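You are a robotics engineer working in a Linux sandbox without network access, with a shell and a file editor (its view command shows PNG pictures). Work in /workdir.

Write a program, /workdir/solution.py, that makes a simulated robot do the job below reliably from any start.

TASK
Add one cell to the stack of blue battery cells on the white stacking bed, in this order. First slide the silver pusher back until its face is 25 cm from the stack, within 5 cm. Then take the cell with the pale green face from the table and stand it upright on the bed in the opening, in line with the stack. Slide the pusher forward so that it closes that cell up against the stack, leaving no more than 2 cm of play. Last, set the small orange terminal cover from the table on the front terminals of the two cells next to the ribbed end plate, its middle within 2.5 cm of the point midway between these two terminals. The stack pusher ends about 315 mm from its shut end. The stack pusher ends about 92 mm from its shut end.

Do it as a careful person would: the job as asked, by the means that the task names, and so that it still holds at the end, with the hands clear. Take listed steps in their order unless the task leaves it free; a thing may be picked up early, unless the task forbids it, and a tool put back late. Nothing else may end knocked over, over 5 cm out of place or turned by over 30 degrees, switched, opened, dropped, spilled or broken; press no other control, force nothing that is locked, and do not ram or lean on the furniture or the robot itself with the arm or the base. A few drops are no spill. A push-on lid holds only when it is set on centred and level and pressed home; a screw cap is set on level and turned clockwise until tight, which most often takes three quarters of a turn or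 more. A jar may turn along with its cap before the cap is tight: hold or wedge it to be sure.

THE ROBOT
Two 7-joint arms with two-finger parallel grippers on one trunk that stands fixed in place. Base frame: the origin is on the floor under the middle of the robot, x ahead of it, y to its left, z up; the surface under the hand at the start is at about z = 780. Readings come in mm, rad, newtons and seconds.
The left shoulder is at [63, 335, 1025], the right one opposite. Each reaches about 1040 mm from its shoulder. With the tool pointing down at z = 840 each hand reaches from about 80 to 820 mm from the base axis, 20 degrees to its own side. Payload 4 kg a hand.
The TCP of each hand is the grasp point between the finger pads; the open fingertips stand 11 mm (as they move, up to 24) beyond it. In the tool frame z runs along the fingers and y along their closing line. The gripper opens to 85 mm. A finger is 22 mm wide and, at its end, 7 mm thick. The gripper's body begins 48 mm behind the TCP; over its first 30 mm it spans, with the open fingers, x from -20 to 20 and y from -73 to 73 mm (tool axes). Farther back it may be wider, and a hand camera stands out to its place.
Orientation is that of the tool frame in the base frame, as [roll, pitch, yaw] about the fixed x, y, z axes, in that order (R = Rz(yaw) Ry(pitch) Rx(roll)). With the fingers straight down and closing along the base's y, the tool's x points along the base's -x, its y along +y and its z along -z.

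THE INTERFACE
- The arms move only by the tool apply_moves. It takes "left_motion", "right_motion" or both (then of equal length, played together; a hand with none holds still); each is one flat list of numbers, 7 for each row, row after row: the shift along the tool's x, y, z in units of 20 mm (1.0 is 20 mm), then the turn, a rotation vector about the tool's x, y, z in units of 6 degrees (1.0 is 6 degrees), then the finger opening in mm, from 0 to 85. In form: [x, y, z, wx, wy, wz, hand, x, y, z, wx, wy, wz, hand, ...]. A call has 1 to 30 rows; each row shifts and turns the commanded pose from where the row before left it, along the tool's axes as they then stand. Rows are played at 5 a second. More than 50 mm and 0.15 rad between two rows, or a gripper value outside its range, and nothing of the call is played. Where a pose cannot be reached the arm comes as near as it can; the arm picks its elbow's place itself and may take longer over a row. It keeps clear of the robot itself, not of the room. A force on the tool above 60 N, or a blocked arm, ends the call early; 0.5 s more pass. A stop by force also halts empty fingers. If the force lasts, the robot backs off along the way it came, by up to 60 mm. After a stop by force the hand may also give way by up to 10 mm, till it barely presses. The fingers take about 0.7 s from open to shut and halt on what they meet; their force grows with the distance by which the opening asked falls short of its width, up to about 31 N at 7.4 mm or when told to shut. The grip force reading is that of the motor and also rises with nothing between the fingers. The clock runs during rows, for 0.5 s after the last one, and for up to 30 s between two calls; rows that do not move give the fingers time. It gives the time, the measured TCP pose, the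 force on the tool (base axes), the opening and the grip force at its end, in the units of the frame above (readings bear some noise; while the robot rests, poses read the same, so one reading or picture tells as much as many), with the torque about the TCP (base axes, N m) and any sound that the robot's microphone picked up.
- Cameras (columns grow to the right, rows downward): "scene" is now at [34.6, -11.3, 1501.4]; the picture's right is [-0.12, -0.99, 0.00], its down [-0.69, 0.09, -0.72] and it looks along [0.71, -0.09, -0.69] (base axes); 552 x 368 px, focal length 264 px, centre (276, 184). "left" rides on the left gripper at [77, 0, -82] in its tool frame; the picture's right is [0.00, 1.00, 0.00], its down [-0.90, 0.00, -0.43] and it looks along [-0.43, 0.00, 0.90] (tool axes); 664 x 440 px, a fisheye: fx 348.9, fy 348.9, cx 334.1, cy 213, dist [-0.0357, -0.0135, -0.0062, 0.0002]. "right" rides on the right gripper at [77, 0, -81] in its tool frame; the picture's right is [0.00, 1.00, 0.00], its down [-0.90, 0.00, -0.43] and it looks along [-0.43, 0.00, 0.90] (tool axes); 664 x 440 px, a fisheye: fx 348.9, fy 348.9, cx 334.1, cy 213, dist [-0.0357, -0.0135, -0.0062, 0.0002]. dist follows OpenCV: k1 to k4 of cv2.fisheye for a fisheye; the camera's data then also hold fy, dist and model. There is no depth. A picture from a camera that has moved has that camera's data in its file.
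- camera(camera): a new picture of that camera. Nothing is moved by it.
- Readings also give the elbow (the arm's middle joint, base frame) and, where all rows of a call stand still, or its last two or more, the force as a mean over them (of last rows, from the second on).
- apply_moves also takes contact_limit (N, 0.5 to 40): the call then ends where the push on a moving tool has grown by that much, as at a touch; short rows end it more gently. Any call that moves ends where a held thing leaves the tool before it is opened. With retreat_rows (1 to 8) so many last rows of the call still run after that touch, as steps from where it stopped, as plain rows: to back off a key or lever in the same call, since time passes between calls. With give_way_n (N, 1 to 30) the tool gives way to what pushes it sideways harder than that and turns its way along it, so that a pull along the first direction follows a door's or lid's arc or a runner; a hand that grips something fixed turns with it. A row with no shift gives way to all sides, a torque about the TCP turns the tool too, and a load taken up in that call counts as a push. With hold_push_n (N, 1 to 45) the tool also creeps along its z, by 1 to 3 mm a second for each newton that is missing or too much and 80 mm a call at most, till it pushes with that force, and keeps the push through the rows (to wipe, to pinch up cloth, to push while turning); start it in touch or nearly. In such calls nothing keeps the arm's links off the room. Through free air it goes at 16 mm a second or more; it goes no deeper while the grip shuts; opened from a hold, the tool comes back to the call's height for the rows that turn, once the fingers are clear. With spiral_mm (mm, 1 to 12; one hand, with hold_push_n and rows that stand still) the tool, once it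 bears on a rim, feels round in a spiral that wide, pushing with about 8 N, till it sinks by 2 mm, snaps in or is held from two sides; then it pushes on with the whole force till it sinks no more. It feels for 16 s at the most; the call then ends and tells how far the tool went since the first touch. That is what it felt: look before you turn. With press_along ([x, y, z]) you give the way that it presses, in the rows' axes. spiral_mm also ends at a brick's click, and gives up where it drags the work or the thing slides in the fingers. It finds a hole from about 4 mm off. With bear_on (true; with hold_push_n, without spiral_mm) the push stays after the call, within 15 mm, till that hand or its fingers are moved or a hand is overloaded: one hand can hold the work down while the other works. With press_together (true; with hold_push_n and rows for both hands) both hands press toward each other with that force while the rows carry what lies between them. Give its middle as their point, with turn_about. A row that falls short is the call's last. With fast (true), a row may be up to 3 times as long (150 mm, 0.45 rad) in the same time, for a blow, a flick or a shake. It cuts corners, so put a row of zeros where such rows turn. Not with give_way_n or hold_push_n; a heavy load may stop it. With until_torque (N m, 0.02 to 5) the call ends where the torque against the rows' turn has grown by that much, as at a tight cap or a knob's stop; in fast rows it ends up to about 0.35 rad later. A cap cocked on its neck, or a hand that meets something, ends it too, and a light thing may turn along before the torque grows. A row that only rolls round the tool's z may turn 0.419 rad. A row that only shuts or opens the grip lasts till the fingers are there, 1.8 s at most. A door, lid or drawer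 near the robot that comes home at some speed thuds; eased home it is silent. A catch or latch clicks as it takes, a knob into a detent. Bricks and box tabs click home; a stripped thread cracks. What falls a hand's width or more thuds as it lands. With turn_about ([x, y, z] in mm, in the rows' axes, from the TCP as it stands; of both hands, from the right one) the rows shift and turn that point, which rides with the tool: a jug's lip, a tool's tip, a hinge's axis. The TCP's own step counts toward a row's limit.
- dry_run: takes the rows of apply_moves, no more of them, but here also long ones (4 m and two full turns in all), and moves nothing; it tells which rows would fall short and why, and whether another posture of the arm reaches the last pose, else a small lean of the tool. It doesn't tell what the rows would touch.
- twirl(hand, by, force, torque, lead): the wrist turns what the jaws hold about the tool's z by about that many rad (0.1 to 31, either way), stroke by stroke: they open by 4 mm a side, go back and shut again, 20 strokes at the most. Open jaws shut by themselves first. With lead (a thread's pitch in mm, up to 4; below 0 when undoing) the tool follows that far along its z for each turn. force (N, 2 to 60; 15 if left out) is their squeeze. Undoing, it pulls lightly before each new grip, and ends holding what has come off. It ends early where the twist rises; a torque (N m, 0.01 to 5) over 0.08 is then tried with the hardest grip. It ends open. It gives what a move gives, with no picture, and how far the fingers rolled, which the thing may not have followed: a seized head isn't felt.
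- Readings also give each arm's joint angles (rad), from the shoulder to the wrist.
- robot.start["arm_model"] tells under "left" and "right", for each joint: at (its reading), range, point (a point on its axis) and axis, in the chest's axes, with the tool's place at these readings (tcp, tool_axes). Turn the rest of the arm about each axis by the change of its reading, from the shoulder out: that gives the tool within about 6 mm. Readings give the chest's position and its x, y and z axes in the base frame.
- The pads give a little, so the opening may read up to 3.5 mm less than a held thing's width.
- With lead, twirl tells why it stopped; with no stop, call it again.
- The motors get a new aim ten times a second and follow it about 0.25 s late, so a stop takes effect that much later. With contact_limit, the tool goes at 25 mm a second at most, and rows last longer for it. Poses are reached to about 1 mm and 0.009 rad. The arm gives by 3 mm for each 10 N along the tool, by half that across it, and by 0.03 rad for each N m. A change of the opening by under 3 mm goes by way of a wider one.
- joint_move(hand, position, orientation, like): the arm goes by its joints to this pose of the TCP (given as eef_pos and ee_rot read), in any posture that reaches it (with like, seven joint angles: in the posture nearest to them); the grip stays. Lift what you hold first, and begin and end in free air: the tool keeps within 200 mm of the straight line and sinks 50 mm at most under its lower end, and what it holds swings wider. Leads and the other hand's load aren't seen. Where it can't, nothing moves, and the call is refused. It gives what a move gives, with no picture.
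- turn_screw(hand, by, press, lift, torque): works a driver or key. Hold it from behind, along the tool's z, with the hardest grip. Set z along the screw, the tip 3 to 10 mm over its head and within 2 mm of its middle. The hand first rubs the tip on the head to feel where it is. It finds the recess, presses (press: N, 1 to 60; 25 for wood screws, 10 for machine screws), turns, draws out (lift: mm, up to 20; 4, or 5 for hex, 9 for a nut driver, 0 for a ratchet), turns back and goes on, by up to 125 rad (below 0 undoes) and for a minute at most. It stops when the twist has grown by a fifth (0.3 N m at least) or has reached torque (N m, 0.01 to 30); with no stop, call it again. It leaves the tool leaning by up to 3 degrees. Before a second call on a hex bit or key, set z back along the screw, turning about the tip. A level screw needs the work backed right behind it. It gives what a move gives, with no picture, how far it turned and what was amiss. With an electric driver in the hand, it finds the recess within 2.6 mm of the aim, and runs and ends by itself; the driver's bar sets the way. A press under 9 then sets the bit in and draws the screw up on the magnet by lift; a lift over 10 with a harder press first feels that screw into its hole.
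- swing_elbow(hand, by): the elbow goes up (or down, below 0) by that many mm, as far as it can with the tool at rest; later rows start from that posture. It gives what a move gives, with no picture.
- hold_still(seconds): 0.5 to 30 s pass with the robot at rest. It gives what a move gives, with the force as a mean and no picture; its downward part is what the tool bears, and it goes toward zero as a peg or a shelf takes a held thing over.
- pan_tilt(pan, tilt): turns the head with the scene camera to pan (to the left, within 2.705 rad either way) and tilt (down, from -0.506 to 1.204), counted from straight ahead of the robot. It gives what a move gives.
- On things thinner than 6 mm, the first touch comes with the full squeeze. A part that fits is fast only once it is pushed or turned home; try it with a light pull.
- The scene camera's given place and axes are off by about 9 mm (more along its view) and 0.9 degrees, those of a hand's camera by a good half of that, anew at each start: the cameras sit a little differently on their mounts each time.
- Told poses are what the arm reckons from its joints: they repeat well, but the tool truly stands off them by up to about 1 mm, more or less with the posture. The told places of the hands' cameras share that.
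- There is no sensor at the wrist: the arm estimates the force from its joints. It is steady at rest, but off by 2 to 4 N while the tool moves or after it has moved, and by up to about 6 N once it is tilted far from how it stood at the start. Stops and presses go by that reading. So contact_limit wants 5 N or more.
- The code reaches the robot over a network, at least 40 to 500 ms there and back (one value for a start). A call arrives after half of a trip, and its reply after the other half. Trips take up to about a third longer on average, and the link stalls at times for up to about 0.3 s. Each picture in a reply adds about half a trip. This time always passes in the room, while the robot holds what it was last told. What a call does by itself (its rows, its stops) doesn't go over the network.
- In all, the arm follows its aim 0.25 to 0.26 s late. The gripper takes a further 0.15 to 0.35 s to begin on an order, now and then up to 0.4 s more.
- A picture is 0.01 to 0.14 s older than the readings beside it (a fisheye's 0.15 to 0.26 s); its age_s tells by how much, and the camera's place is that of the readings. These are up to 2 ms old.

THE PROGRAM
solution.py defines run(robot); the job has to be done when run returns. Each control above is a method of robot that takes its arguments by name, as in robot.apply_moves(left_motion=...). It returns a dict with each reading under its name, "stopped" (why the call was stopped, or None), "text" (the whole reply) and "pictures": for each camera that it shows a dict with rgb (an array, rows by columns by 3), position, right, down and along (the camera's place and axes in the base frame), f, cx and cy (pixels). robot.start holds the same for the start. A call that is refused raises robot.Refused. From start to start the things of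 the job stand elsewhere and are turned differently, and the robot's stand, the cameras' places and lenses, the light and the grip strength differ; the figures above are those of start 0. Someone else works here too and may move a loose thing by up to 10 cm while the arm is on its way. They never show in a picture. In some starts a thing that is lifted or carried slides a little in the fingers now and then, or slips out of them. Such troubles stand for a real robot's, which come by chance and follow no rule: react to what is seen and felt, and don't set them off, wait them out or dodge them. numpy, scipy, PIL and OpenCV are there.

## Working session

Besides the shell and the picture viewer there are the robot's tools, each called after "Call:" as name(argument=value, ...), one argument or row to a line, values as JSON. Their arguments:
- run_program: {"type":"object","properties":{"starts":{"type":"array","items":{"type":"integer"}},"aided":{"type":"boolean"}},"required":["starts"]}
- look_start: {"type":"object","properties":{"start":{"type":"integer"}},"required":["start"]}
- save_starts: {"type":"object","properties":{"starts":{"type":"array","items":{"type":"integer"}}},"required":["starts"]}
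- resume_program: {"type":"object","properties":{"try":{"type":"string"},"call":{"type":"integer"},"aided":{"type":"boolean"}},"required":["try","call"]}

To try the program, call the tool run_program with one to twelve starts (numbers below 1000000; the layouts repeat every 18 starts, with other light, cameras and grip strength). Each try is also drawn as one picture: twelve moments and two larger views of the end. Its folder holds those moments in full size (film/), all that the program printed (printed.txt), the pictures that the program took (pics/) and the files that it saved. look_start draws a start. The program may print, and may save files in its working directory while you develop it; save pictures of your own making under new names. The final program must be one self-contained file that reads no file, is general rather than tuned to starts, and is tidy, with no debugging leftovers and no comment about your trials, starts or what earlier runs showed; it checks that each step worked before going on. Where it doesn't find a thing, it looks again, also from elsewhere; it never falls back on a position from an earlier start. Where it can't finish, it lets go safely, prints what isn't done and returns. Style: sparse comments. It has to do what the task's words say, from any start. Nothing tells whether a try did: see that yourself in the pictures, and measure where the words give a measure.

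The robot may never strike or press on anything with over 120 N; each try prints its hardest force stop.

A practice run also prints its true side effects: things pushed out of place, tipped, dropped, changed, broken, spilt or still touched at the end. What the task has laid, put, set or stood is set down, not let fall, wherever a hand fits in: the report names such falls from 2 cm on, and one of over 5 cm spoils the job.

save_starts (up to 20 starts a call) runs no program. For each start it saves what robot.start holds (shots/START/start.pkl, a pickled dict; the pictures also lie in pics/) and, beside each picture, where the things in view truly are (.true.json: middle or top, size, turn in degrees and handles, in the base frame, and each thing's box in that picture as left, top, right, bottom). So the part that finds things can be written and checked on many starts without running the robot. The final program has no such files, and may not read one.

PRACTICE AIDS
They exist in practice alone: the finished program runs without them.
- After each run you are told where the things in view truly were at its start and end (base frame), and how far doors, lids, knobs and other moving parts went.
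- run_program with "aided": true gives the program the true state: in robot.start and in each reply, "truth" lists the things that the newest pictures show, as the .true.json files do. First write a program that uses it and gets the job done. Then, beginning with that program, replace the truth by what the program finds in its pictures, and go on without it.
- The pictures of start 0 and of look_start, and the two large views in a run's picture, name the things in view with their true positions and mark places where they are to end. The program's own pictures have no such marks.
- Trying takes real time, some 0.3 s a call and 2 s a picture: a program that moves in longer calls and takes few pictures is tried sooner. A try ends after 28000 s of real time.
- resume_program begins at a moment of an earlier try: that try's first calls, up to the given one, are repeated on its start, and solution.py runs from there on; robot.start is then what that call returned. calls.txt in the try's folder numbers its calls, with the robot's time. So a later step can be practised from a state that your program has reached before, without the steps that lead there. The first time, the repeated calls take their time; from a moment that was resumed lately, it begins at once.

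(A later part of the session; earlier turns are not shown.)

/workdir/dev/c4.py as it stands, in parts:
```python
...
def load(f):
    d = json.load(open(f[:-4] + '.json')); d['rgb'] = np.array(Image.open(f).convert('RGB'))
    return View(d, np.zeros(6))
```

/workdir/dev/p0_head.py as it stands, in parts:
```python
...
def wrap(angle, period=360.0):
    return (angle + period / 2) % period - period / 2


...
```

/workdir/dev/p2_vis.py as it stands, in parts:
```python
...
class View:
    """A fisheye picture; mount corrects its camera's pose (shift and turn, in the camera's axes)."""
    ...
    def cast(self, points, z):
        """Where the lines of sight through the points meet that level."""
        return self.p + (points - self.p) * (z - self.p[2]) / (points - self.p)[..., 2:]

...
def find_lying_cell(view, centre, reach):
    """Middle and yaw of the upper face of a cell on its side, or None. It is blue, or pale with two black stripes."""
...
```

Call:
run_program(
  starts=[122,123,124,125,126,127,128,129,130,131,132,133],
)

```text
start 122: the program ran to its end; ended at 315 s after 176 calls; force stops 0; side effects: none; picture: runs/034_start122/film.png
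truly, at the start (base frame, mm): stack pusher middle [738.0, 131.0, 899.0], slid to -80.0 (shut 90.0, open -500.0); green-faced battery cell middle [402.0, 150.0, 827.0], turned -90.0 degrees; stacking bed middle [891.0, 357.0, 872.0], turned -90.0 degrees; terminal cover middle [373.0, -134.0, 786.0], turned 84.0 degrees; first two front terminals top [776.0, -171.0, 973.0], turned -90.0 degrees; bolt middle [402.0, -300.0, 789.0], turned -90.0 degrees; busbar middle [423.0, 463.0, 787.0], turned -91.0 degrees; busbar middle [375.0, 463.0, 787.0], turned -87.0 degrees
truly, at the end (base frame, mm): stack pusher middle [738.0, 44.0, 899.0], slid to 6.9 (shut 90.0, open -500.0); green-faced battery cell middle [901.0, -33.0, 922.0], turned 180.0 degrees; stacking bed middle [891.0, 357.0, 872.0], turned -90.0 degrees; terminal cover middle [779.0, -168.0, 978.0], turned 88.0 degrees; first two front terminals top [776.0, -171.0, 973.0], turned -90.0 degrees; pusher back button middle [510.0, -530.0, 832.0], slid to -0.0 (shut 0.0, open 5.0); stack press button middle [510.0, -585.0, 832.0], slid to -0.0 (shut 0.0, open 5.0); busbar middle [375.0, 463.0, 787.0], turned -87.0 degrees; busbar middle [423.0, 463.0, 787.0], turned -91.0 degrees; busbar middle [375.0, 519.0, 787.0], turned -93.0 degrees; busbar middle [423.0, 519.0, 787.0], turned -94.0 degrees; busbar tray middle [400.0, 520.0, 790.0], turned -90.0 degrees; cell call button middle [510.0, -640.0, 832.0], slid to -0.0 (shut 0.0, open 5.0); busbar middle [375.0, 575.0, 787.0], turned -94.0 degrees; busbar middle [423.0, 575.0, 787.0], turned -89.0 degrees; height gauge block middle [410.0, 680.0, 825.0], turned -85.0 degrees
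truly, parts that move: stack pusher slides from 90 (shut) to -500 (open) mm: -80 at the start, -215.3 to 6.9 on the way, 6.9 at the end; hold-down clamp slides from 0 (shut) to 10 (open) mm: -0 at the start, -0 to -0 on the way, -0 at the end; pusher back button slides from 0 (shut) to 5 (open) mm: -0 at the start, -0 to -0 on the way, -0 at the end; stack press button slides from 0 (shut) to 5 (open) mm: -0 at the start, -0 to -0 on the way, -0 at the end; cell call button slides from 0 (shut) to 5 (open) mm: -0 at the start, -0 to -0 on the way, -0 at the end; clamp switch turns from -45 (shut) to 45 (open) degrees: -45 at the start, -45 to -45 on the way, -45 at the end
Done.

start 123: the program ran to its end; ended at 296 s after 196 calls; force stops 0; side effects: none; picture: runs/034_start123/film.png
truly, at the start (base frame, mm): stack pusher middle [738.0, 81.0, 899.0], slid to -80.0 (shut 90.0, open -500.0); green-faced battery cell middle [441.0, 100.0, 827.0], turned -90.0 degrees; stacking bed middle [891.0, 307.0, 872.0], turned -90.0 degrees; terminal cover middle [429.0, -199.0, 786.0], turned -151.0 degrees; first two front terminals top [776.0, -221.0, 973.0], turned -90.0 degrees; bolt middle [441.0, -350.0, 789.0], turned -90.0 degrees; busbar middle [423.0, 413.0, 787.0], turned -91.0 degrees; busbar middle [375.0, 413.0, 787.0], turned -87.0 degrees; busbar middle [423.0, 469.0, 787.0], turned -94.0 degrees
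truly, at the end (base frame, mm): stack pusher middle [738.0, -5.0, 899.0], slid to 6.4 (shut 90.0, open -500.0); green-faced battery cell middle [899.0, -83.0, 922.0], turned 180.0 degrees; stacking bed middle [891.0, 307.0, 872.0], turned -90.0 degrees; terminal cover middle [779.0, -219.0, 979.0], turned 86.0 degrees; first two front terminals top [776.0, -221.0, 973.0], turned -90.0 degrees; pusher back button middle [510.0, -580.0, 832.0], slid to -0.0 (shut 0.0, open 5.0); height gauge block middle [410.0, 630.0, 825.0], turned -85.0 degrees; busbar middle [423.0, 469.0, 787.0], turned -94.0 degrees; busbar middle [375.0, 469.0, 787.0], turned -93.0 degrees; busbar tray middle [400.0, 470.0, 790.0], turned -90.0 degrees; stack press button middle [510.0, -635.0, 832.0], slid to -0.0 (shut 0.0, open 5.0); busbar middle [423.0, 525.0, 787.0], turned -89.0 degrees; busbar middle [375.0, 525.0, 787.0], turned -94.0 degrees; busbar middle [423.0, 413.0, 787.0], turned -91.0 degrees; busbar middle [375.0, 413.0, 787.0], turned -87.0 degrees; bolt middle [441.0, -350.0, 789.0], turned -90.0 degrees
truly, parts that move: stack pusher slides from 90 (shut) to -500 (open) mm: -80 at the start, -212.3 to 6.4 on the way, 6.4 at the end; hold-down clamp slides from 0 (shut) to 10 (open) mm: -0 at the start, -0 to -0 on the way, -0 at the end; pusher back button slides from 0 (shut) to 5 (open) mm: -0 at the start, -0 to -0 on the way, -0 at the end; stack press button slides from 0 (shut) to 5 (open) mm: -0 at the start, -0 to -0 on the way, -0 at the end
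Done.

start 124: the program ran to its end; ended at 276 s after 176 calls; force stops 0; side effects: none; picture: runs/034_start124/film.png
truly, at the start (base frame, mm): stack pusher middle [788.0, 131.0, 899.0], slid to -80.0 (shut 90.0, open -500.0); green-faced battery cell middle [514.0, 150.0, 827.0], turned -90.0 degrees; stacking bed middle [941.0, 357.0, 872.0], turned -90.0 degrees; terminal cover middle [499.0, -134.0, 786.0], turned -75.0 degrees; first two front terminals top [826.0, -171.0, 973.0], turned -90.0 degrees; bolt middle [514.0, -300.0, 789.0], turned -90.0 degrees; busbar middle [425.0, 463.0, 787.0], turned -87.0 degrees; busbar middle [473.0, 463.0, 787.0], turned -91.0 degrees
truly, at the end (base frame, mm): stack pusher middle [788.0, 43.0, 899.0], slid to 7.5 (shut 90.0, open -500.0); green-faced battery cell middle [949.0, -34.0, 922.0], turned 180.0 degrees; stacking bed middle [941.0, 357.0, 872.0], turned -90.0 degrees; terminal cover middle [827.0, -175.0, 979.0], turned -90.0 degrees; first two front terminals top [826.0, -171.0, 973.0], turned -90.0 degrees; pusher back button middle [560.0, -530.0, 832.0], slid to -0.0 (shut 0.0, open 5.0); busbar middle [425.0, 463.0, 787.0], turned -87.0 degrees; busbar middle [425.0, 519.0, 787.0], turned -93.0 degrees; stack press button middle [560.0, -585.0, 832.0], slid to -0.0 (shut 0.0, open 5.0); busbar tray middle [450.0, 520.0, 790.0], turned -90.0 degrees; busbar middle [473.0, 463.0, 787.0], turned -91.0 degrees; busbar middle [473.0, 519.0, 787.0], turned -94.0 degrees; busbar middle [425.0, 575.0, 787.0], turned -94.0 degrees; busbar middle [473.0, 575.0, 787.0], turned -89.0 degrees; height gauge block middle [460.0, 680.0, 825.0], turned -85.0 degrees; cell call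 button middle [560.0, -640.0, 832.0], slid to -0.0 (shut 0.0, open 5.0)
truly, parts that move: stack pusher slides from 90 (shut) to -500 (open) mm: -80 at the start, -210.9 to 7.5 on the way, 7.5 at the end; hold-down clamp slides from 0 (shut) to 10 (open) mm: -0 at the start, -0 to -0 on the way, -0 at the end; pusher back button slides from 0 (shut) to 5 (open) mm: -0 at the start, -0 to -0 on the way, -0 at the end; stack press button slides from 0 (shut) to 5 (open) mm: -0 at the start, -0 to -0 on the way, -0 at the end; cell call button slides from 0 (shut) to 5 (open) mm: -0 at the start, -0 to -0 on the way, -0 at the end
Done.

start 125: the program ran to its end; ended at 320 s after 187 calls; force stops 0; side effects: none; picture: runs/034_start125/film.png
truly, at the start (base frame, mm): stack pusher middle [738.0, 131.0, 899.0], slid to -80.0 (shut 90.0, open -500.0); green-faced battery cell middle [387.0, 169.0, 827.0], turned 46.0 degrees; stacking bed middle [891.0, 357.0, 872.0], turned -90.0 degrees; terminal cover middle [375.0, -170.0, 786.0], turned 17.0 degrees; first two front terminals top [776.0, -171.0, 973.0], turned -90.0 degrees; bolt middle [397.0, -300.0, 789.0], turned -90.0 degrees; busbar middle [423.0, 463.0, 787.0], turned -91.0 degrees; busbar middle [375.0, 463.0, 787.0], turned -87.0 degrees
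truly, at the end (base frame, mm): stack pusher middle [738.0, 43.0, 899.0], slid to 7.7 (shut 90.0, open -500.0); green-faced battery cell middle [899.0, -34.0, 922.0], turned 0.0 degrees; stacking bed middle [891.0, 357.0, 872.0], turned -90.0 degrees; terminal cover middle [776.0, -174.0, 979.0], turned -90.0 degrees; first two front terminals top [776.0, -171.0, 973.0], turned -90.0 degrees; pusher back button middle [510.0, -530.0, 832.0], slid to -0.0 (shut 0.0, open 5.0); stack press button middle [510.0, -585.0, 832.0], slid to -0.0 (shut 0.0, open 5.0); busbar middle [423.0, 463.0, 787.0], turned -91.0 degrees; busbar middle [375.0, 463.0, 787.0], turned -87.0 degrees; busbar middle [423.0, 519.0, 787.0], turned -94.0 degrees; busbar middle [375.0, 519.0, 787.0], turned -93.0 degrees; busbar tray middle [400.0, 520.0, 790.0], turned -90.0 degrees; cell call button middle [510.0, -640.0, 832.0], slid to -0.0 (shut 0.0, open 5.0); busbar middle [423.0, 575.0, 787.0], turned -89.0 degrees; busbar middle [375.0, 575.0, 787.0], turned -94.0 degrees; height gauge block middle [410.0, 680.0, 825.0], turned -85.0 degrees
truly, parts that move: stack pusher slides from 90 (shut) to -500 (open) mm: -80 at the start, -211.2 to 7.7 on the way, 7.7 at the end; hold-down clamp slides from 0 (shut) to 10 (open) mm: -0 at the start, -0 to -0 on the way, -0 at the end; pusher back button slides from 0 (shut) to 5 (open) mm: -0 at the start, -0 to -0 on the way, -0 at the end; stack press button slides from 0 (shut) to 5 (open) mm: -0 at the start, -0 to -0 on the way, -0 at the end; cell call button slides from 0 (shut) to 5 (open) mm: -0 at the start, -0 to -0 on the way, -0 at the end
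Done.

start 126: the program ran to its end; ended at 347 s after 207 calls; force stops 0; side effects: none; picture: runs/034_start126/film.png
truly, at the start (base frame, mm): stack pusher middle [738.0, 81.0, 899.0], slid to -80.0 (shut 90.0, open -500.0); green-faced battery cell middle [414.0, 89.0, 827.0], turned 109.0 degrees; stacking bed middle [891.0, 307.0, 872.0], turned -90.0 degrees; terminal cover middle [431.0, -199.0, 786.0], turned 94.0 degrees; first two front terminals top [776.0, -221.0, 973.0], turned -90.0 degrees; bolt middle [452.0, -350.0, 789.0], turned -90.0 degrees
truly, at the end (base frame, mm): stack pusher middle [738.0, -5.0, 899.0], slid to 6.5 (shut 90.0, open -500.0); green-faced battery cell middle [902.0, -83.0, 922.0], turned 0.0 degrees; stacking bed middle [891.0, 307.0, 872.0], turned -90.0 degrees; terminal cover middle [777.0, -224.0, 979.0], turned 91.0 degrees; first two front terminals top [777.0, -221.0, 973.0], turned -90.0 degrees; pusher back button middle [510.0, -580.0, 832.0], slid to -0.0 (shut 0.0, open 5.0); height gauge block middle [410.0, 630.0, 825.0], turned -85.0 degrees; busbar middle [423.0, 469.0, 787.0], turned -94.0 degrees; busbar middle [375.0, 469.0, 787.0], turned -93.0 degrees; busbar tray middle [400.0, 470.0, 790.0], turned -90.0 degrees; busbar middle [423.0, 525.0, 787.0], turned -89.0 degrees; busbar middle [375.0, 525.0, 787.0], turned -94.0 degrees; stack press button middle [510.0, -635.0, 832.0], slid to -0.0 (shut 0.0, open 5.0); busbar middle [423.0, 413.0, 787.0], turned -91.0 degrees; busbar middle [375.0, 413.0, 787.0], turned -87.0 degrees; bolt middle [452.0, -350.0, 789.0], turned -90.0 degrees
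truly, parts that move: stack pusher slides from 90 (shut) to -500 (open) mm: -80 at the start, -211.5 to 6.6 on the way, 6.5 at the end; hold-down clamp slides from 0 (shut) to 10 (open) mm: -0 at the start, -0 to -0 on the way, -0 at the end; pusher back button slides from 0 (shut) to 5 (open) mm: -0 at the start, -0 to -0 on the way, -0 at the end; stack press button slides from 0 (shut) to 5 (open) mm: -0 at the start, -0 to -0 on the way, -0 at the end
Done.

start 127: the program ran to its end; ended at 323 s after 176 calls; force stops 0; side effects: none; picture: runs/034_start127/film.png
truly, at the start (base frame, mm): stack pusher middle [738.0, 131.0, 899.0], slid to -80.0 (shut 90.0, open -500.0); green-faced battery cell middle [353.0, 149.0, 827.0], turned -37.0 degrees; stacking bed middle [891.0, 357.0, 872.0], turned -90.0 degrees; terminal cover middle [355.0, -131.0, 786.0], turned 2.0 degrees; first two front terminals top [776.0, -171.0, 973.0], turned -90.0 degrees; bolt middle [383.0, -300.0, 789.0], turned -90.0 degrees
truly, at the end (base frame, mm): stack pusher middle [738.0, 44.0, 899.0], slid to 6.7 (shut 90.0, open -500.0); green-faced battery cell middle [901.0, -33.0, 922.0], turned 180.0 degrees; stacking bed middle [891.0, 357.0, 872.0], turned -90.0 degrees; terminal cover middle [779.0, -167.0, 978.0], turned -90.0 degrees; first two front terminals top [776.0, -171.0, 973.0], turned -90.0 degrees; pusher back button middle [510.0, -530.0, 832.0], slid to -0.0 (shut 0.0, open 5.0); stack press button middle [510.0, -585.0, 832.0], slid to -0.0 (shut 0.0, open 5.0); busbar middle [423.0, 463.0, 787.0], turned -91.0 degrees; busbar middle [375.0, 463.0, 787.0], turned -87.0 degrees; busbar middle [423.0, 519.0, 787.0], turned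 -94.0 degrees; busbar middle [375.0, 519.0, 787.0], turned -93.0 degrees; busbar tray middle [400.0, 520.0, 790.0], turned -90.0 degrees; cell call button middle [510.0, -640.0, 832.0], slid to -0.0 (shut 0.0, open 5.0); busbar middle [423.0, 575.0, 787.0], turned -89.0 degrees; busbar middle [375.0, 575.0, 787.0], turned -94.0 degrees; height gauge block middle [410.0, 680.0, 825.0], turned -85.0 degrees
truly, parts that move: stack pusher slides from 90 (shut) to -500 (open) mm: -80 at the start, -211.6 to 6.7 on the way, 6.7 at the end; hold-down clamp slides from 0 (shut) to 10 (open) mm: -0 at the start, -0 to -0 on the way, -0 at the end; pusher back button slides from 0 (shut) to 5 (open) mm: -0 at the start, -0 to -0 on the way, -0 at the end; middle cupboard left door turns from 0 (shut) to 110 (open) degrees: 0 at the start, 0 to 0 on the way, 0 at the end; stack press button slides from 0 (shut) to 5 (open) mm: -0 at the start, -0 to -0 on the way, -0 at the end; cell call button slides from 0 (shut) to 5 (open) mm: -0 at the start, -0 to -0 on the way, -0 at the end
Done.

start 128: the program ran to its end; ended at 271 s after 177 calls; force stops 0; side effects: none; picture: runs/034_start128/film.png
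truly, at the start (base frame, mm): stack pusher middle [738.0, 131.0, 899.0], slid to -80.0 (shut 90.0, open -500.0); green-faced battery cell middle [338.0, 142.0, 827.0], turned 111.0 degrees; stacking bed middle [891.0, 357.0, 872.0], turned -90.0 degrees; terminal cover middle [374.0, -167.0, 786.0], turned 146.0 degrees; first two front terminals top [776.0, -171.0, 973.0], turned -90.0 degrees; bolt middle [400.0, -300.0, 789.0], turned -90.0 degrees
truly, at the end (base frame, mm): stack pusher middle [738.0, 44.0, 899.0], slid to 6.7 (shut 90.0, open -500.0); green-faced battery cell middle [903.0, -33.0, 922.0], turned 0.0 degrees; stacking bed middle [891.0, 357.0, 872.0], turned -90.0 degrees; terminal cover middle [777.0, -175.0, 979.0], turned -90.0 degrees; first two front terminals top [776.0, -171.0, 973.0], turned -90.0 degrees; pusher back button middle [510.0, -530.0, 832.0], slid to -0.0 (shut 0.0, open 5.0); stack press button middle [510.0, -585.0, 832.0], slid to -0.0 (shut 0.0, open 5.0); busbar middle [423.0, 463.0, 787.0], turned -91.0 degrees; busbar middle [375.0, 463.0, 787.0], turned -87.0 degrees; busbar middle [423.0, 519.0, 787.0], turned -94.0 degrees; busbar middle [375.0, 519.0, 787.0], turned -93.0 degrees; busbar tray middle [400.0, 520.0, 790.0], turned -90.0 degrees; cell call button middle [510.0, -640.0, 832.0], slid to -0.0 (shut 0.0, open 5.0); busbar middle [423.0, 575.0, 787.0], turned -89.0 degrees; busbar middle [375.0, 575.0, 787.0], turned -94.0 degrees; height gauge block middle [410.0, 680.0, 825.0], turned -85.0 degrees
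truly, parts that move: stack pusher slides from 90 (shut) to -500 (open) mm: -80 at the start, -211 to 6.7 on the way, 6.7 at the end; hold-down clamp slides from 0 (shut) to 10 (open) mm: -0 at the start, -0 to -0 on the way, -0 at the end; pusher back button slides from 0 (shut) to 5 (open) mm: -0 at the start, -0 to -0 on the way, -0 at the end; cell call button slides from 0 (shut) to 5 (open) mm: -0 at the start, -0 to -0 on the way, -0 at the end; clamp switch turns from -45 (shut) to 45 (open) degrees: -45 at the start, -45 to -45 on the way, -45 at the end; stack press button slides from 0 (shut) to 5 (open) mm: -0 at the start, -0 to -0 on the way, -0 at the end
Done.

start 129: the program ran to its end; ended at 265 s after 188 calls; force stops 0; side effects: none; picture: runs/034_start129/film.png
truly, at the start (base frame, mm): stack pusher middle [738.0, 81.0, 899.0], slid to -80.0 (shut 90.0, open -500.0); green-faced battery cell middle [429.0, 116.0, 827.0], turned -44.0 degrees; stacking bed middle [891.0, 307.0, 872.0], turned -90.0 degrees; terminal cover middle [412.0, -185.0, 786.0], turned 137.0 degrees; first two front terminals top [776.0, -221.0, 973.0], turned -90.0 degrees; bolt middle [408.0, -350.0, 789.0], turned -90.0 degrees; busbar middle [423.0, 413.0, 787.0], turned -91.0 degrees; busbar middle [375.0, 413.0, 787.0], turned -87.0 degrees; busbar middle [423.0, 469.0, 787.0], turned -94.0 degrees; busbar tray middle [400.0, 470.0, 790.0], turned -90.0 degrees; busbar middle [375.0, 469.0, 787.0], turned -93.0 degrees
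truly, at the end (base frame, mm): stack pusher middle [738.0, -7.0, 899.0], slid to 7.7 (shut 90.0, open -500.0); green-faced battery cell middle [900.0, -84.0, 922.0], turned 180.0 degrees; stacking bed middle [891.0, 307.0, 872.0], turned -90.0 degrees; terminal cover middle [782.0, -217.0, 978.0], turned -90.0 degrees; first two front terminals top [777.0, -221.0, 973.0], turned -90.0 degrees; pusher back button middle [510.0, -580.0, 832.0], slid to -0.0 (shut 0.0, open 5.0); height gauge block middle [410.0, 630.0, 825.0], turned -85.0 degrees; busbar middle [423.0, 469.0, 787.0], turned -94.0 degrees; busbar middle [375.0, 469.0, 787.0], turned -93.0 degrees; busbar tray middle [400.0, 470.0, 790.0], turned -90.0 degrees; busbar middle [423.0, 525.0, 787.0], turned -89.0 degrees; busbar middle [375.0, 525.0, 787.0], turned -94.0 degrees; stack press button middle [510.0, -635.0, 832.0], slid to -0.0 (shut 0.0, open 5.0); busbar middle [423.0, 413.0, 787.0], turned -91.0 degrees; busbar middle [375.0, 413.0, 787.0], turned -87.0 degrees; bolt middle [408.0, -350.0, 789.0], turned -90.0 degrees
truly, parts that move: stack pusher slides from 90 (shut) to -500 (open) mm: -80 at the start, -212.3 to 7.7 on the way, 7.7 at the end; hold-down clamp slides from 0 (shut) to 10 (open) mm: -0 at the start, -0 to -0 on the way, -0 at the end; pusher back button slides from 0 (shut) to 5 (open) mm: -0 at the start, -0 to -0 on the way, -0 at the end; stack press button slides from 0 (shut) to 5 (open) mm: -0 at the start, -0 to -0 on the way, -0 at the end
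Done.

start 130: the program ran to its end; ended at 270 s after 180 calls; force stops 0; side effects: none; picture: runs/034_start130/film.png
truly, at the start (base frame, mm): stack pusher middle [738.0, 31.0, 899.0], slid to -80.0 (shut 90.0, open -500.0); green-faced battery cell middle [329.0, 30.0, 827.0], turned 111.0 degrees; stacking bed middle [891.0, 257.0, 872.0], turned -90.0 degrees; terminal cover middle [324.0, -237.0, 786.0], turned 91.0 degrees; first two front terminals top [776.0, -271.0, 973.0], turned -90.0 degrees; busbar middle [375.0, 363.0, 787.0], turned -87.0 degrees; busbar middle [423.0, 363.0, 787.0], turned -91.0 degrees
truly, at the end (base frame, mm): stack pusher middle [738.0, -56.0, 899.0], slid to 6.5 (shut 90.0, open -500.0); green-faced battery cell middle [899.0, -133.0, 922.0], turned 0.0 degrees; stacking bed middle [891.0, 257.0, 872.0], turned -90.0 degrees; terminal cover middle [780.0, -268.0, 978.0], turned -92.0 degrees; first two front terminals top [776.0, -271.0, 973.0], turned -90.0 degrees; height gauge block middle [410.0, 580.0, 825.0], turned -85.0 degrees; pusher back button middle [510.0, -630.0, 832.0], slid to -0.0 (shut 0.0, open 5.0); busbar middle [423.0, 475.0, 787.0], turned -89.0 degrees; busbar middle [375.0, 475.0, 787.0], turned -94.0 degrees; busbar middle [423.0, 419.0, 787.0], turned -94.0 degrees; busbar middle [375.0, 419.0, 787.0], turned -93.0 degrees; busbar tray middle [400.0, 420.0, 790.0], turned -90.0 degrees; bolt middle [363.0, -400.0, 789.0], turned -90.0 degrees; busbar middle [423.0, 363.0, 787.0], turned -91.0 degrees; busbar middle [375.0, 363.0, 787.0], turned -87.0 degrees; stack press button middle [510.0, -685.0, 832.0], slid to -0.0 (shut 0.0, open 5.0)
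truly, parts that move: stack pusher slides from 90 (shut) to -500 (open) mm: -80 at the start, -212.6 to 6.5 on the way, 6.5 at the end; hold-down clamp slides from 0 (shut) to 10 (open) mm: -0 at the start, -0 to -0 on the way, -0 at the end; pusher back button slides from 0 (shut) to 5 (open) mm: -0 at the start, -0 to -0 on the way, -0 at the end; middle cupboard left door turns from 0 (shut) to 110 (open) degrees: 0 at the start, 0 to 0 on the way, 0 at the end; stack press button slides from 0 (shut) to 5 (open) mm: -0 at the start, -0 to -0 on the way, -0 at the end
Done.

start 131: the program ran to its end; ended at 274 s after 188 calls; force stops 0; side effects: none; picture: runs/034_start131/film.png
truly, at the start (base frame, mm): stack pusher middle [738.0, 31.0, 899.0], slid to -80.0 (shut 90.0, open -500.0); green-faced battery cell middle [348.0, 60.0, 827.0], turned -40.0 degrees; stacking bed middle [891.0, 257.0, 872.0], turned -90.0 degrees; terminal cover middle [372.0, -265.0, 786.0], turned 136.0 degrees; first two front terminals top [776.0, -271.0, 973.0], turned -90.0 degrees; busbar middle [423.0, 363.0, 787.0], turned -91.0 degrees; busbar middle [375.0, 363.0, 787.0], turned -87.0 degrees; busbar middle [423.0, 419.0, 787.0], turned -94.0 degrees; busbar tray middle [400.0, 420.0, 790.0], turned -90.0 degrees; busbar middle [375.0, 419.0, 787.0], turned -93.0 degrees; busbar middle [423.0, 475.0, 787.0], turned -89.0 degrees; busbar middle [375.0, 475.0, 787.0], turned -94.0 degrees
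truly, at the end (base frame, mm): stack pusher middle [738.0, -57.0, 899.0], slid to 7.7 (shut 90.0, open -500.0); green-faced battery cell middle [900.0, -134.0, 922.0], turned 180.0 degrees; stacking bed middle [891.0, 257.0, 872.0], turned -90.0 degrees; terminal cover middle [778.0, -274.0, 979.0], turned -90.0 degrees; first two front terminals top [776.0, -271.0, 973.0], turned -90.0 degrees; height gauge block middle [410.0, 580.0, 825.0], turned -85.0 degrees; busbar middle [423.0, 475.0, 787.0], turned -89.0 degrees; busbar middle [375.0, 475.0, 787.0], turned -94.0 degrees; pusher back button middle [510.0, -630.0, 832.0], slid to -0.0 (shut 0.0, open 5.0); busbar middle [423.0, 419.0, 787.0], turned -94.0 degrees; busbar middle [375.0, 419.0, 787.0], turned -93.0 degrees; busbar tray middle [400.0, 420.0, 790.0], turned -90.0 degrees; bolt middle [345.0, -400.0, 789.0], turned -90.0 degrees; busbar middle [423.0, 363.0, 787.0], turned -91.0 degrees; busbar middle [375.0, 363.0, 787.0], turned -87.0 degrees; stack press button middle [510.0, -685.0, 832.0], slid to -0.0 (shut 0.0, open 5.0)
truly, parts that move: stack pusher slides from 90 (shut) to -500 (open) mm: -80 at the start, -210.8 to 7.7 on the way, 7.7 at the end; hold-down clamp slides from 0 (shut) to 10 (open) mm: -0 at the start, -0 to -0 on the way, -0 at the end; pusher back button slides from 0 (shut) to 5 (open) mm: -0 at the start, -0 to -0 on the way, -0 at the end; stack press button slides from 0 (shut) to 5 (open) mm: -0 at the start, -0 to -0 on the way, -0 at the end
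Done.

start 132: the program ran to its end; ended at 290 s after 187 calls; force stops 0; side effects: none; picture: runs/034_start132/film.png
truly, at the start (base frame, mm): stack pusher middle [738.0, 131.0, 899.0], slid to -80.0 (shut 90.0, open -500.0); green-faced battery cell middle [374.0, 127.0, 827.0], turned 115.0 degrees; stacking bed middle [891.0, 357.0, 872.0], turned -90.0 degrees; terminal cover middle [379.0, -157.0, 786.0], turned -2.0 degrees; first two front terminals top [776.0, -171.0, 973.0], turned -90.0 degrees; busbar middle [375.0, 463.0, 787.0], turned -87.0 degrees; busbar middle [423.0, 463.0, 787.0], turned -91.0 degrees; bolt middle [392.0, -300.0, 789.0], turned -90.0 degrees; busbar middle [375.0, 519.0, 787.0], turned -93.0 degrees; busbar middle [423.0, 519.0, 787.0], turned -94.0 degrees; busbar tray middle [400.0, 520.0, 790.0], turned -90.0 degrees
truly, at the end (base frame, mm): stack pusher middle [738.0, 43.0, 899.0], slid to 7.4 (shut 90.0, open -500.0); green-faced battery cell middle [899.0, -34.0, 922.0], turned 0.0 degrees; stacking bed middle [891.0, 357.0, 872.0], turned -90.0 degrees; terminal cover middle [778.0, -175.0, 979.0], turned -89.0 degrees; first two front terminals top [776.0, -171.0, 973.0], turned -90.0 degrees; pusher back button middle [510.0, -530.0, 832.0], slid to -0.0 (shut 0.0, open 5.0); stack press button middle [510.0, -585.0, 832.0], slid to -0.0 (shut 0.0, open 5.0); busbar middle [423.0, 463.0, 787.0], turned -91.0 degrees; busbar middle [375.0, 463.0, 787.0], turned -87.0 degrees; busbar middle [423.0, 519.0, 787.0], turned -94.0 degrees; busbar middle [375.0, 519.0, 787.0], turned -93.0 degrees; cell call button middle [510.0, -640.0, 832.0], slid to -0.0 (shut 0.0, open 5.0);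 busbar tray middle [400.0, 520.0, 790.0], turned -90.0 degrees; busbar middle [423.0, 575.0, 787.0], turned -89.0 degrees; busbar middle [375.0, 575.0, 787.0], turned -94.0 degrees; height gauge block middle [410.0, 680.0, 825.0], turned -85.0 degrees
truly, parts that move: stack pusher slides from 90 (shut) to -500 (open) mm: -80 at the start, -211.5 to 7.4 on the way, 7.4 at the end; hold-down clamp slides from 0 (shut) to 10 (open) mm: -0 at the start, -0 to -0 on the way, -0 at the end; pusher back button slides from 0 (shut) to 5 (open) mm: -0 at the start, -0 to -0 on the way, -0 at the end; stack press button slides from 0 (shut) to 5 (open) mm: -0 at the start, -0 to -0 on the way, -0 at the end; cell call button slides from 0 (shut) to 5 (open) mm: -0 at the start, -0 to -0 on the way, -0 at the end
Done.

start 133: the program ran to its end; ended at 281 s after 176 calls; force stops 0; side effects: none; picture: runs/034_start133/film.png
truly, at the start (base frame, mm): stack pusher middle [738.0, 81.0, 899.0], slid to -80.0 (shut 90.0, open -500.0); green-faced battery cell middle [446.0, 100.0, 827.0], turned -90.0 degrees; stacking bed middle [891.0, 307.0, 872.0], turned -90.0 degrees; terminal cover middle [417.0, -181.0, 786.0], turned -99.0 degrees; first two front terminals top [776.0, -221.0, 973.0], turned -90.0 degrees; bolt middle [446.0, -350.0, 789.0], turned -90.0 degrees; busbar middle [423.0, 413.0, 787.0], turned -91.0 degrees; busbar middle [375.0, 413.0, 787.0], turned -87.0 degrees
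truly, at the end (base frame, mm): stack pusher middle [738.0, -6.0, 899.0], slid to 7.0 (shut 90.0, open -500.0); green-faced battery cell middle [900.0, -83.0, 922.0], turned 180.0 degrees; stacking bed middle [891.0, 307.0, 872.0], turned -90.0 degrees; terminal cover middle [779.0, -218.0, 978.0], turned -92.0 degrees; first two front terminals top [776.0, -221.0, 973.0], turned -90.0 degrees; pusher back button middle [510.0, -580.0, 832.0], slid to -0.0 (shut 0.0, open 5.0); height gauge block middle [410.0, 630.0, 825.0], turned -85.0 degrees; busbar middle [375.0, 469.0, 787.0], turned -93.0 degrees; busbar middle [423.0, 469.0, 787.0], turned -94.0 degrees; busbar tray middle [400.0, 470.0, 790.0], turned -90.0 degrees; busbar middle [375.0, 525.0, 787.0], turned -94.0 degrees; busbar middle [423.0, 525.0, 787.0], turned -89.0 degrees; stack press button middle [510.0, -635.0, 832.0], slid to -0.0 (shut 0.0, open 5.0); busbar middle [375.0, 413.0, 787.0], turned -87.0 degrees; busbar middle [423.0, 413.0, 787.0], turned -91.0 degrees; bolt middle [446.0, -350.0, 789.0], turned -90.0 degrees
truly, parts that move: stack pusher slides from 90 (shut) to -500 (open) mm: -80 at the start, -212.4 to 7 on the way, 7 at the end; hold-down clamp slides from 0 (shut) to 10 (open) mm: -0 at the start, -0 to -0 on the way, -0 at the end; pusher back button slides from 0 (shut) to 5 (open) mm: -0 at the start, -0 to -0 on the way, -0 at the end; stack press button slides from 0 (shut) to 5 (open) mm: -0 at the start, -0 to -0 on the way, -0 at the end
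Done.
```

```bash
cd /workdir; python - <<'EOF'
import glob, cv2, numpy as np
tiles = []
for d in sorted(glob.glob('runs/034_*')):
    f = sorted(glob.glob(d + '/pics/*_right.png'))[-1]
    im = cv2.imread(f)[0:330, 90:470].copy(); cv2.putText(im, d[-3:], (5, 22), 0, 0.8, (0, 255, 0), 2); tiles.append(im)
    calls = [l.split()[-1] for l in open(d + '/calls.txt')]
    print(d, len(calls), 'pictures', calls.count('camera'), 'joint moves', calls.count('joint_move'))
cv2.imwrite('/tmp/m.png', np.vstack([np.hstack(tiles[i:i + 4]) for i in (0, 4, 8)]))
EOF
cat > dev/c13.py <<'EOF'
import sys, glob, json
sys.path[:0] = ['/workdir', '/workdir/dev']
import numpy as np, solution as N, final_030 as O
from PIL import Image
from multiprocessing import Pool
def one(f):
    d = json.load(open(f[:-4] + '.json')); d['rgb'] = np.array(Image.open(f).convert('RGB'))
    v = N.View(d, np.zeros(6))
    if v.R[2, 2] > -0.85 or v.p[0] > 520 or v.p[2] < 1150: return
    c = v.cast(v.p + v.R[2], 806)
    if c[1] < -100: return
    a, b = O.find_lying_cell(O.View(d, np.zeros(6)), c, 170), N.find_lying_cell(v, c, 170)
    if a is None and b is None: return 'none'
    if a is None or b is None: return f, 'DIFF', a, b
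    return round(float(np.linalg.norm(a[0] - b[0])), 1), round(abs(float(N.wrap(a[1] - b[1], 180))), 1)
with Pool(8) as P: r = [x for x in P.map(one, sorted(glob.glob('/workdir/runs/027*/pics/*_right.png'))) if x]
print(len(r), r)
EOF
python dev/c13.py
```

```text
runs/034_start122 176 pictures 24 joint moves 4
runs/034_start123 196 pictures 26 joint moves 5
runs/034_start124 176 pictures 24 joint moves 4
runs/034_start125 187 pictures 24 joint moves 4
runs/034_start126 207 pictures 27 joint moves 6
runs/034_start127 176 pictures 24 joint moves 4
runs/034_start128 177 pictures 24 joint moves 4
runs/034_start129 188 pictures 24 joint moves 4
runs/034_start130 180 pictures 24 joint moves 5
runs/034_start131 188 pictures 24 joint moves 4
runs/034_start132 187 pictures 24 joint moves 4
runs/034_start133 176 pictures 24 joint moves 4
42 ['none', (0.0, 0.0), 'none', (0.0, 0.0), 'none', 'none', 'none', 'none', 'none', 'none', 'none', (0.0, 0.0), (0.0, 0.0), 'none', (0.0, 0.0), (0.0, 0.0), (0.0, 0.0), (0.0, 0.0), (0.0, 0.0), 'none', 'none', 'none', 'none', 'none', 'none', (0.0, 0.0), 'none', (0.0, 0.0), (0.0, 0.0), 'none', 'none', 'none', (0.0, 0.0), 'none', (0.0, 0.0), 'none', 'none', 'none', (0.0, 0.0), (0.0, 0.0), 'none', 'none']
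```

View /tmp/m.png

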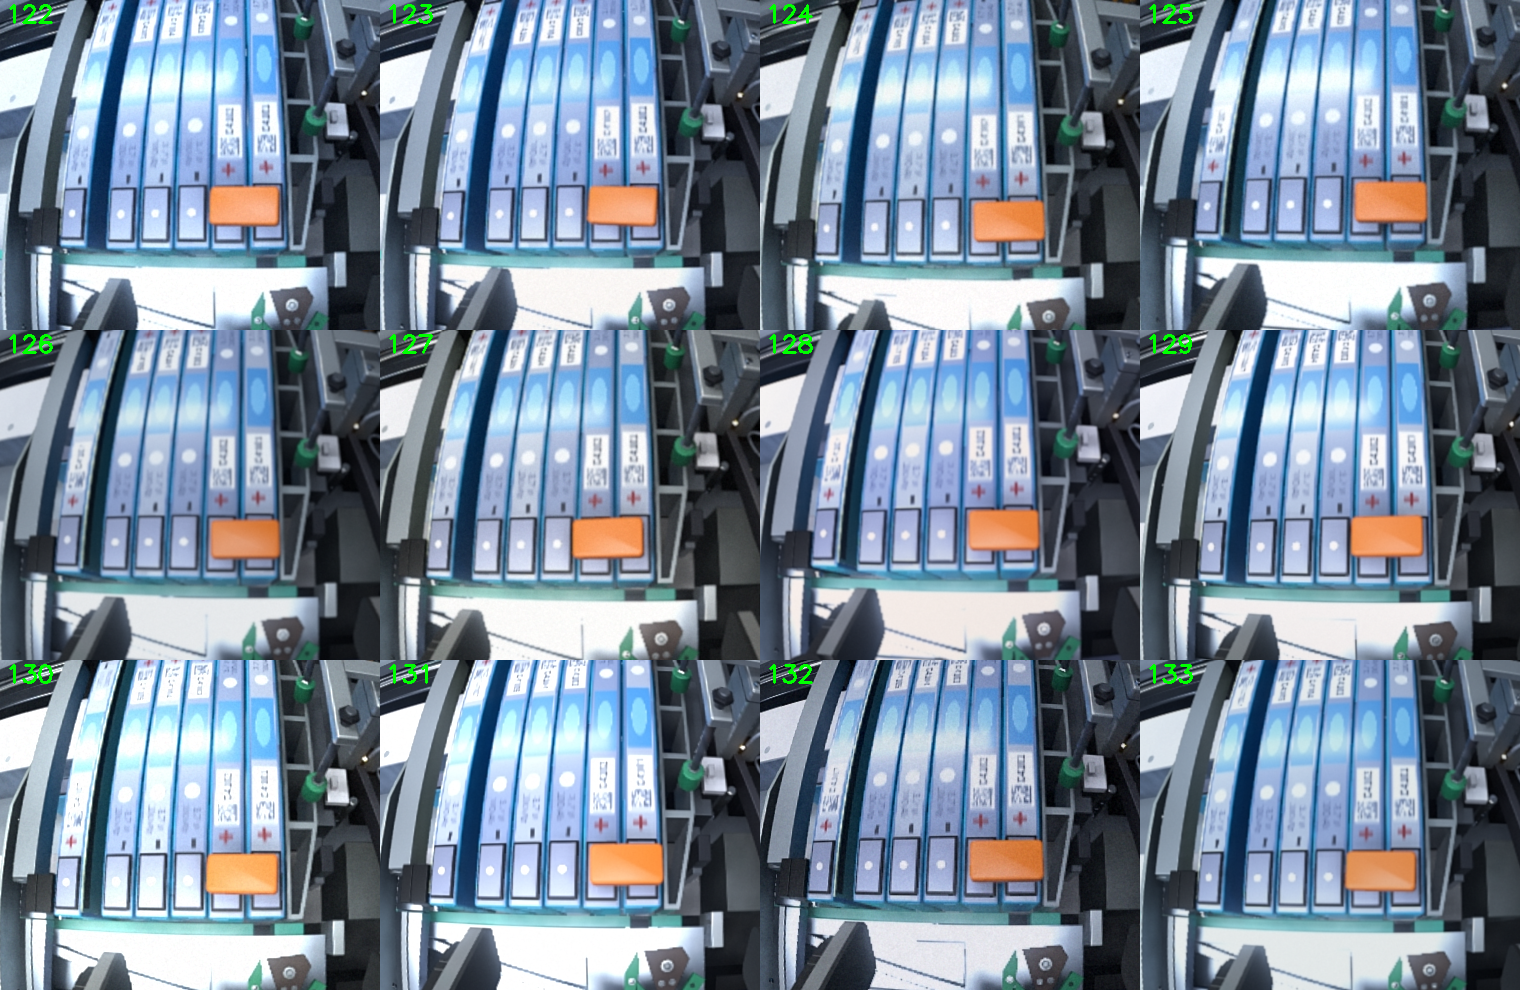

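```bash
cd /workdir && md5sum solution.py && wc -l solution.py && for s in 122 123 126; do echo "== $s"; ls runs/034_start$s; ls runs/034_start$s/pics | grep png | tr '\n' ' '; echo; cat runs/034_start$s/printed.txt; done
```

```text
5800b42037d0ccf7a90758fbb7525bf8  solution.py
985 solution.py
== 122
calls.txt
film
film.png
pics
printed.txt
solution.py
000_left.png 000_right.png 000_scene.png 010_right.png 015_right.png 020_right.png 024_right.png 029_right.png 034_right.png 039_right.png 044_right.png 049_left.png 069_left.png 077_right.png 084_right.png 102_right.png 106_right.png 111_right.png 131_right.png 135_right.png 142_left.png 156_right.png 162_right.png 172_right.png 179_right.png 188_right.png 205_right.png 
Done.
== 123
calls.txt
film
film.png
pics
printed.txt
solution.py
000_left.png 000_right.png 000_scene.png 010_right.png 015_right.png 019_right.png 024_right.png 028_right.png 033_right.png 038_right.png 042_right.png 047_left.png 068_left.png 075_right.png 082_right.png 100_right.png 104_right.png 109_right.png 128_right.png 132_right.png 139_left.png 153_right.png 159_right.png 169_right.png 176_right.png 185_right.png 197_right.png 206_right.png 223_right.png 
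Done.
== 126
calls.txt
film
film.png
pics
printed.txt
solution.py
000_left.png 000_right.png 000_scene.png 010_right.png 015_right.png 019_right.png 024_right.png 029_right.png 033_right.png 039_right.png 043_right.png 048_left.png 069_left.png 076_right.png 081_right.png 089_right.png 107_right.png 111_right.png 116_right.png 135_right.png 139_right.png 146_left.png 159_right.png 166_right.png 175_right.png 182_right.png 191_right.png 211_right.png 220_right.png 236_right.png 
Done.
```

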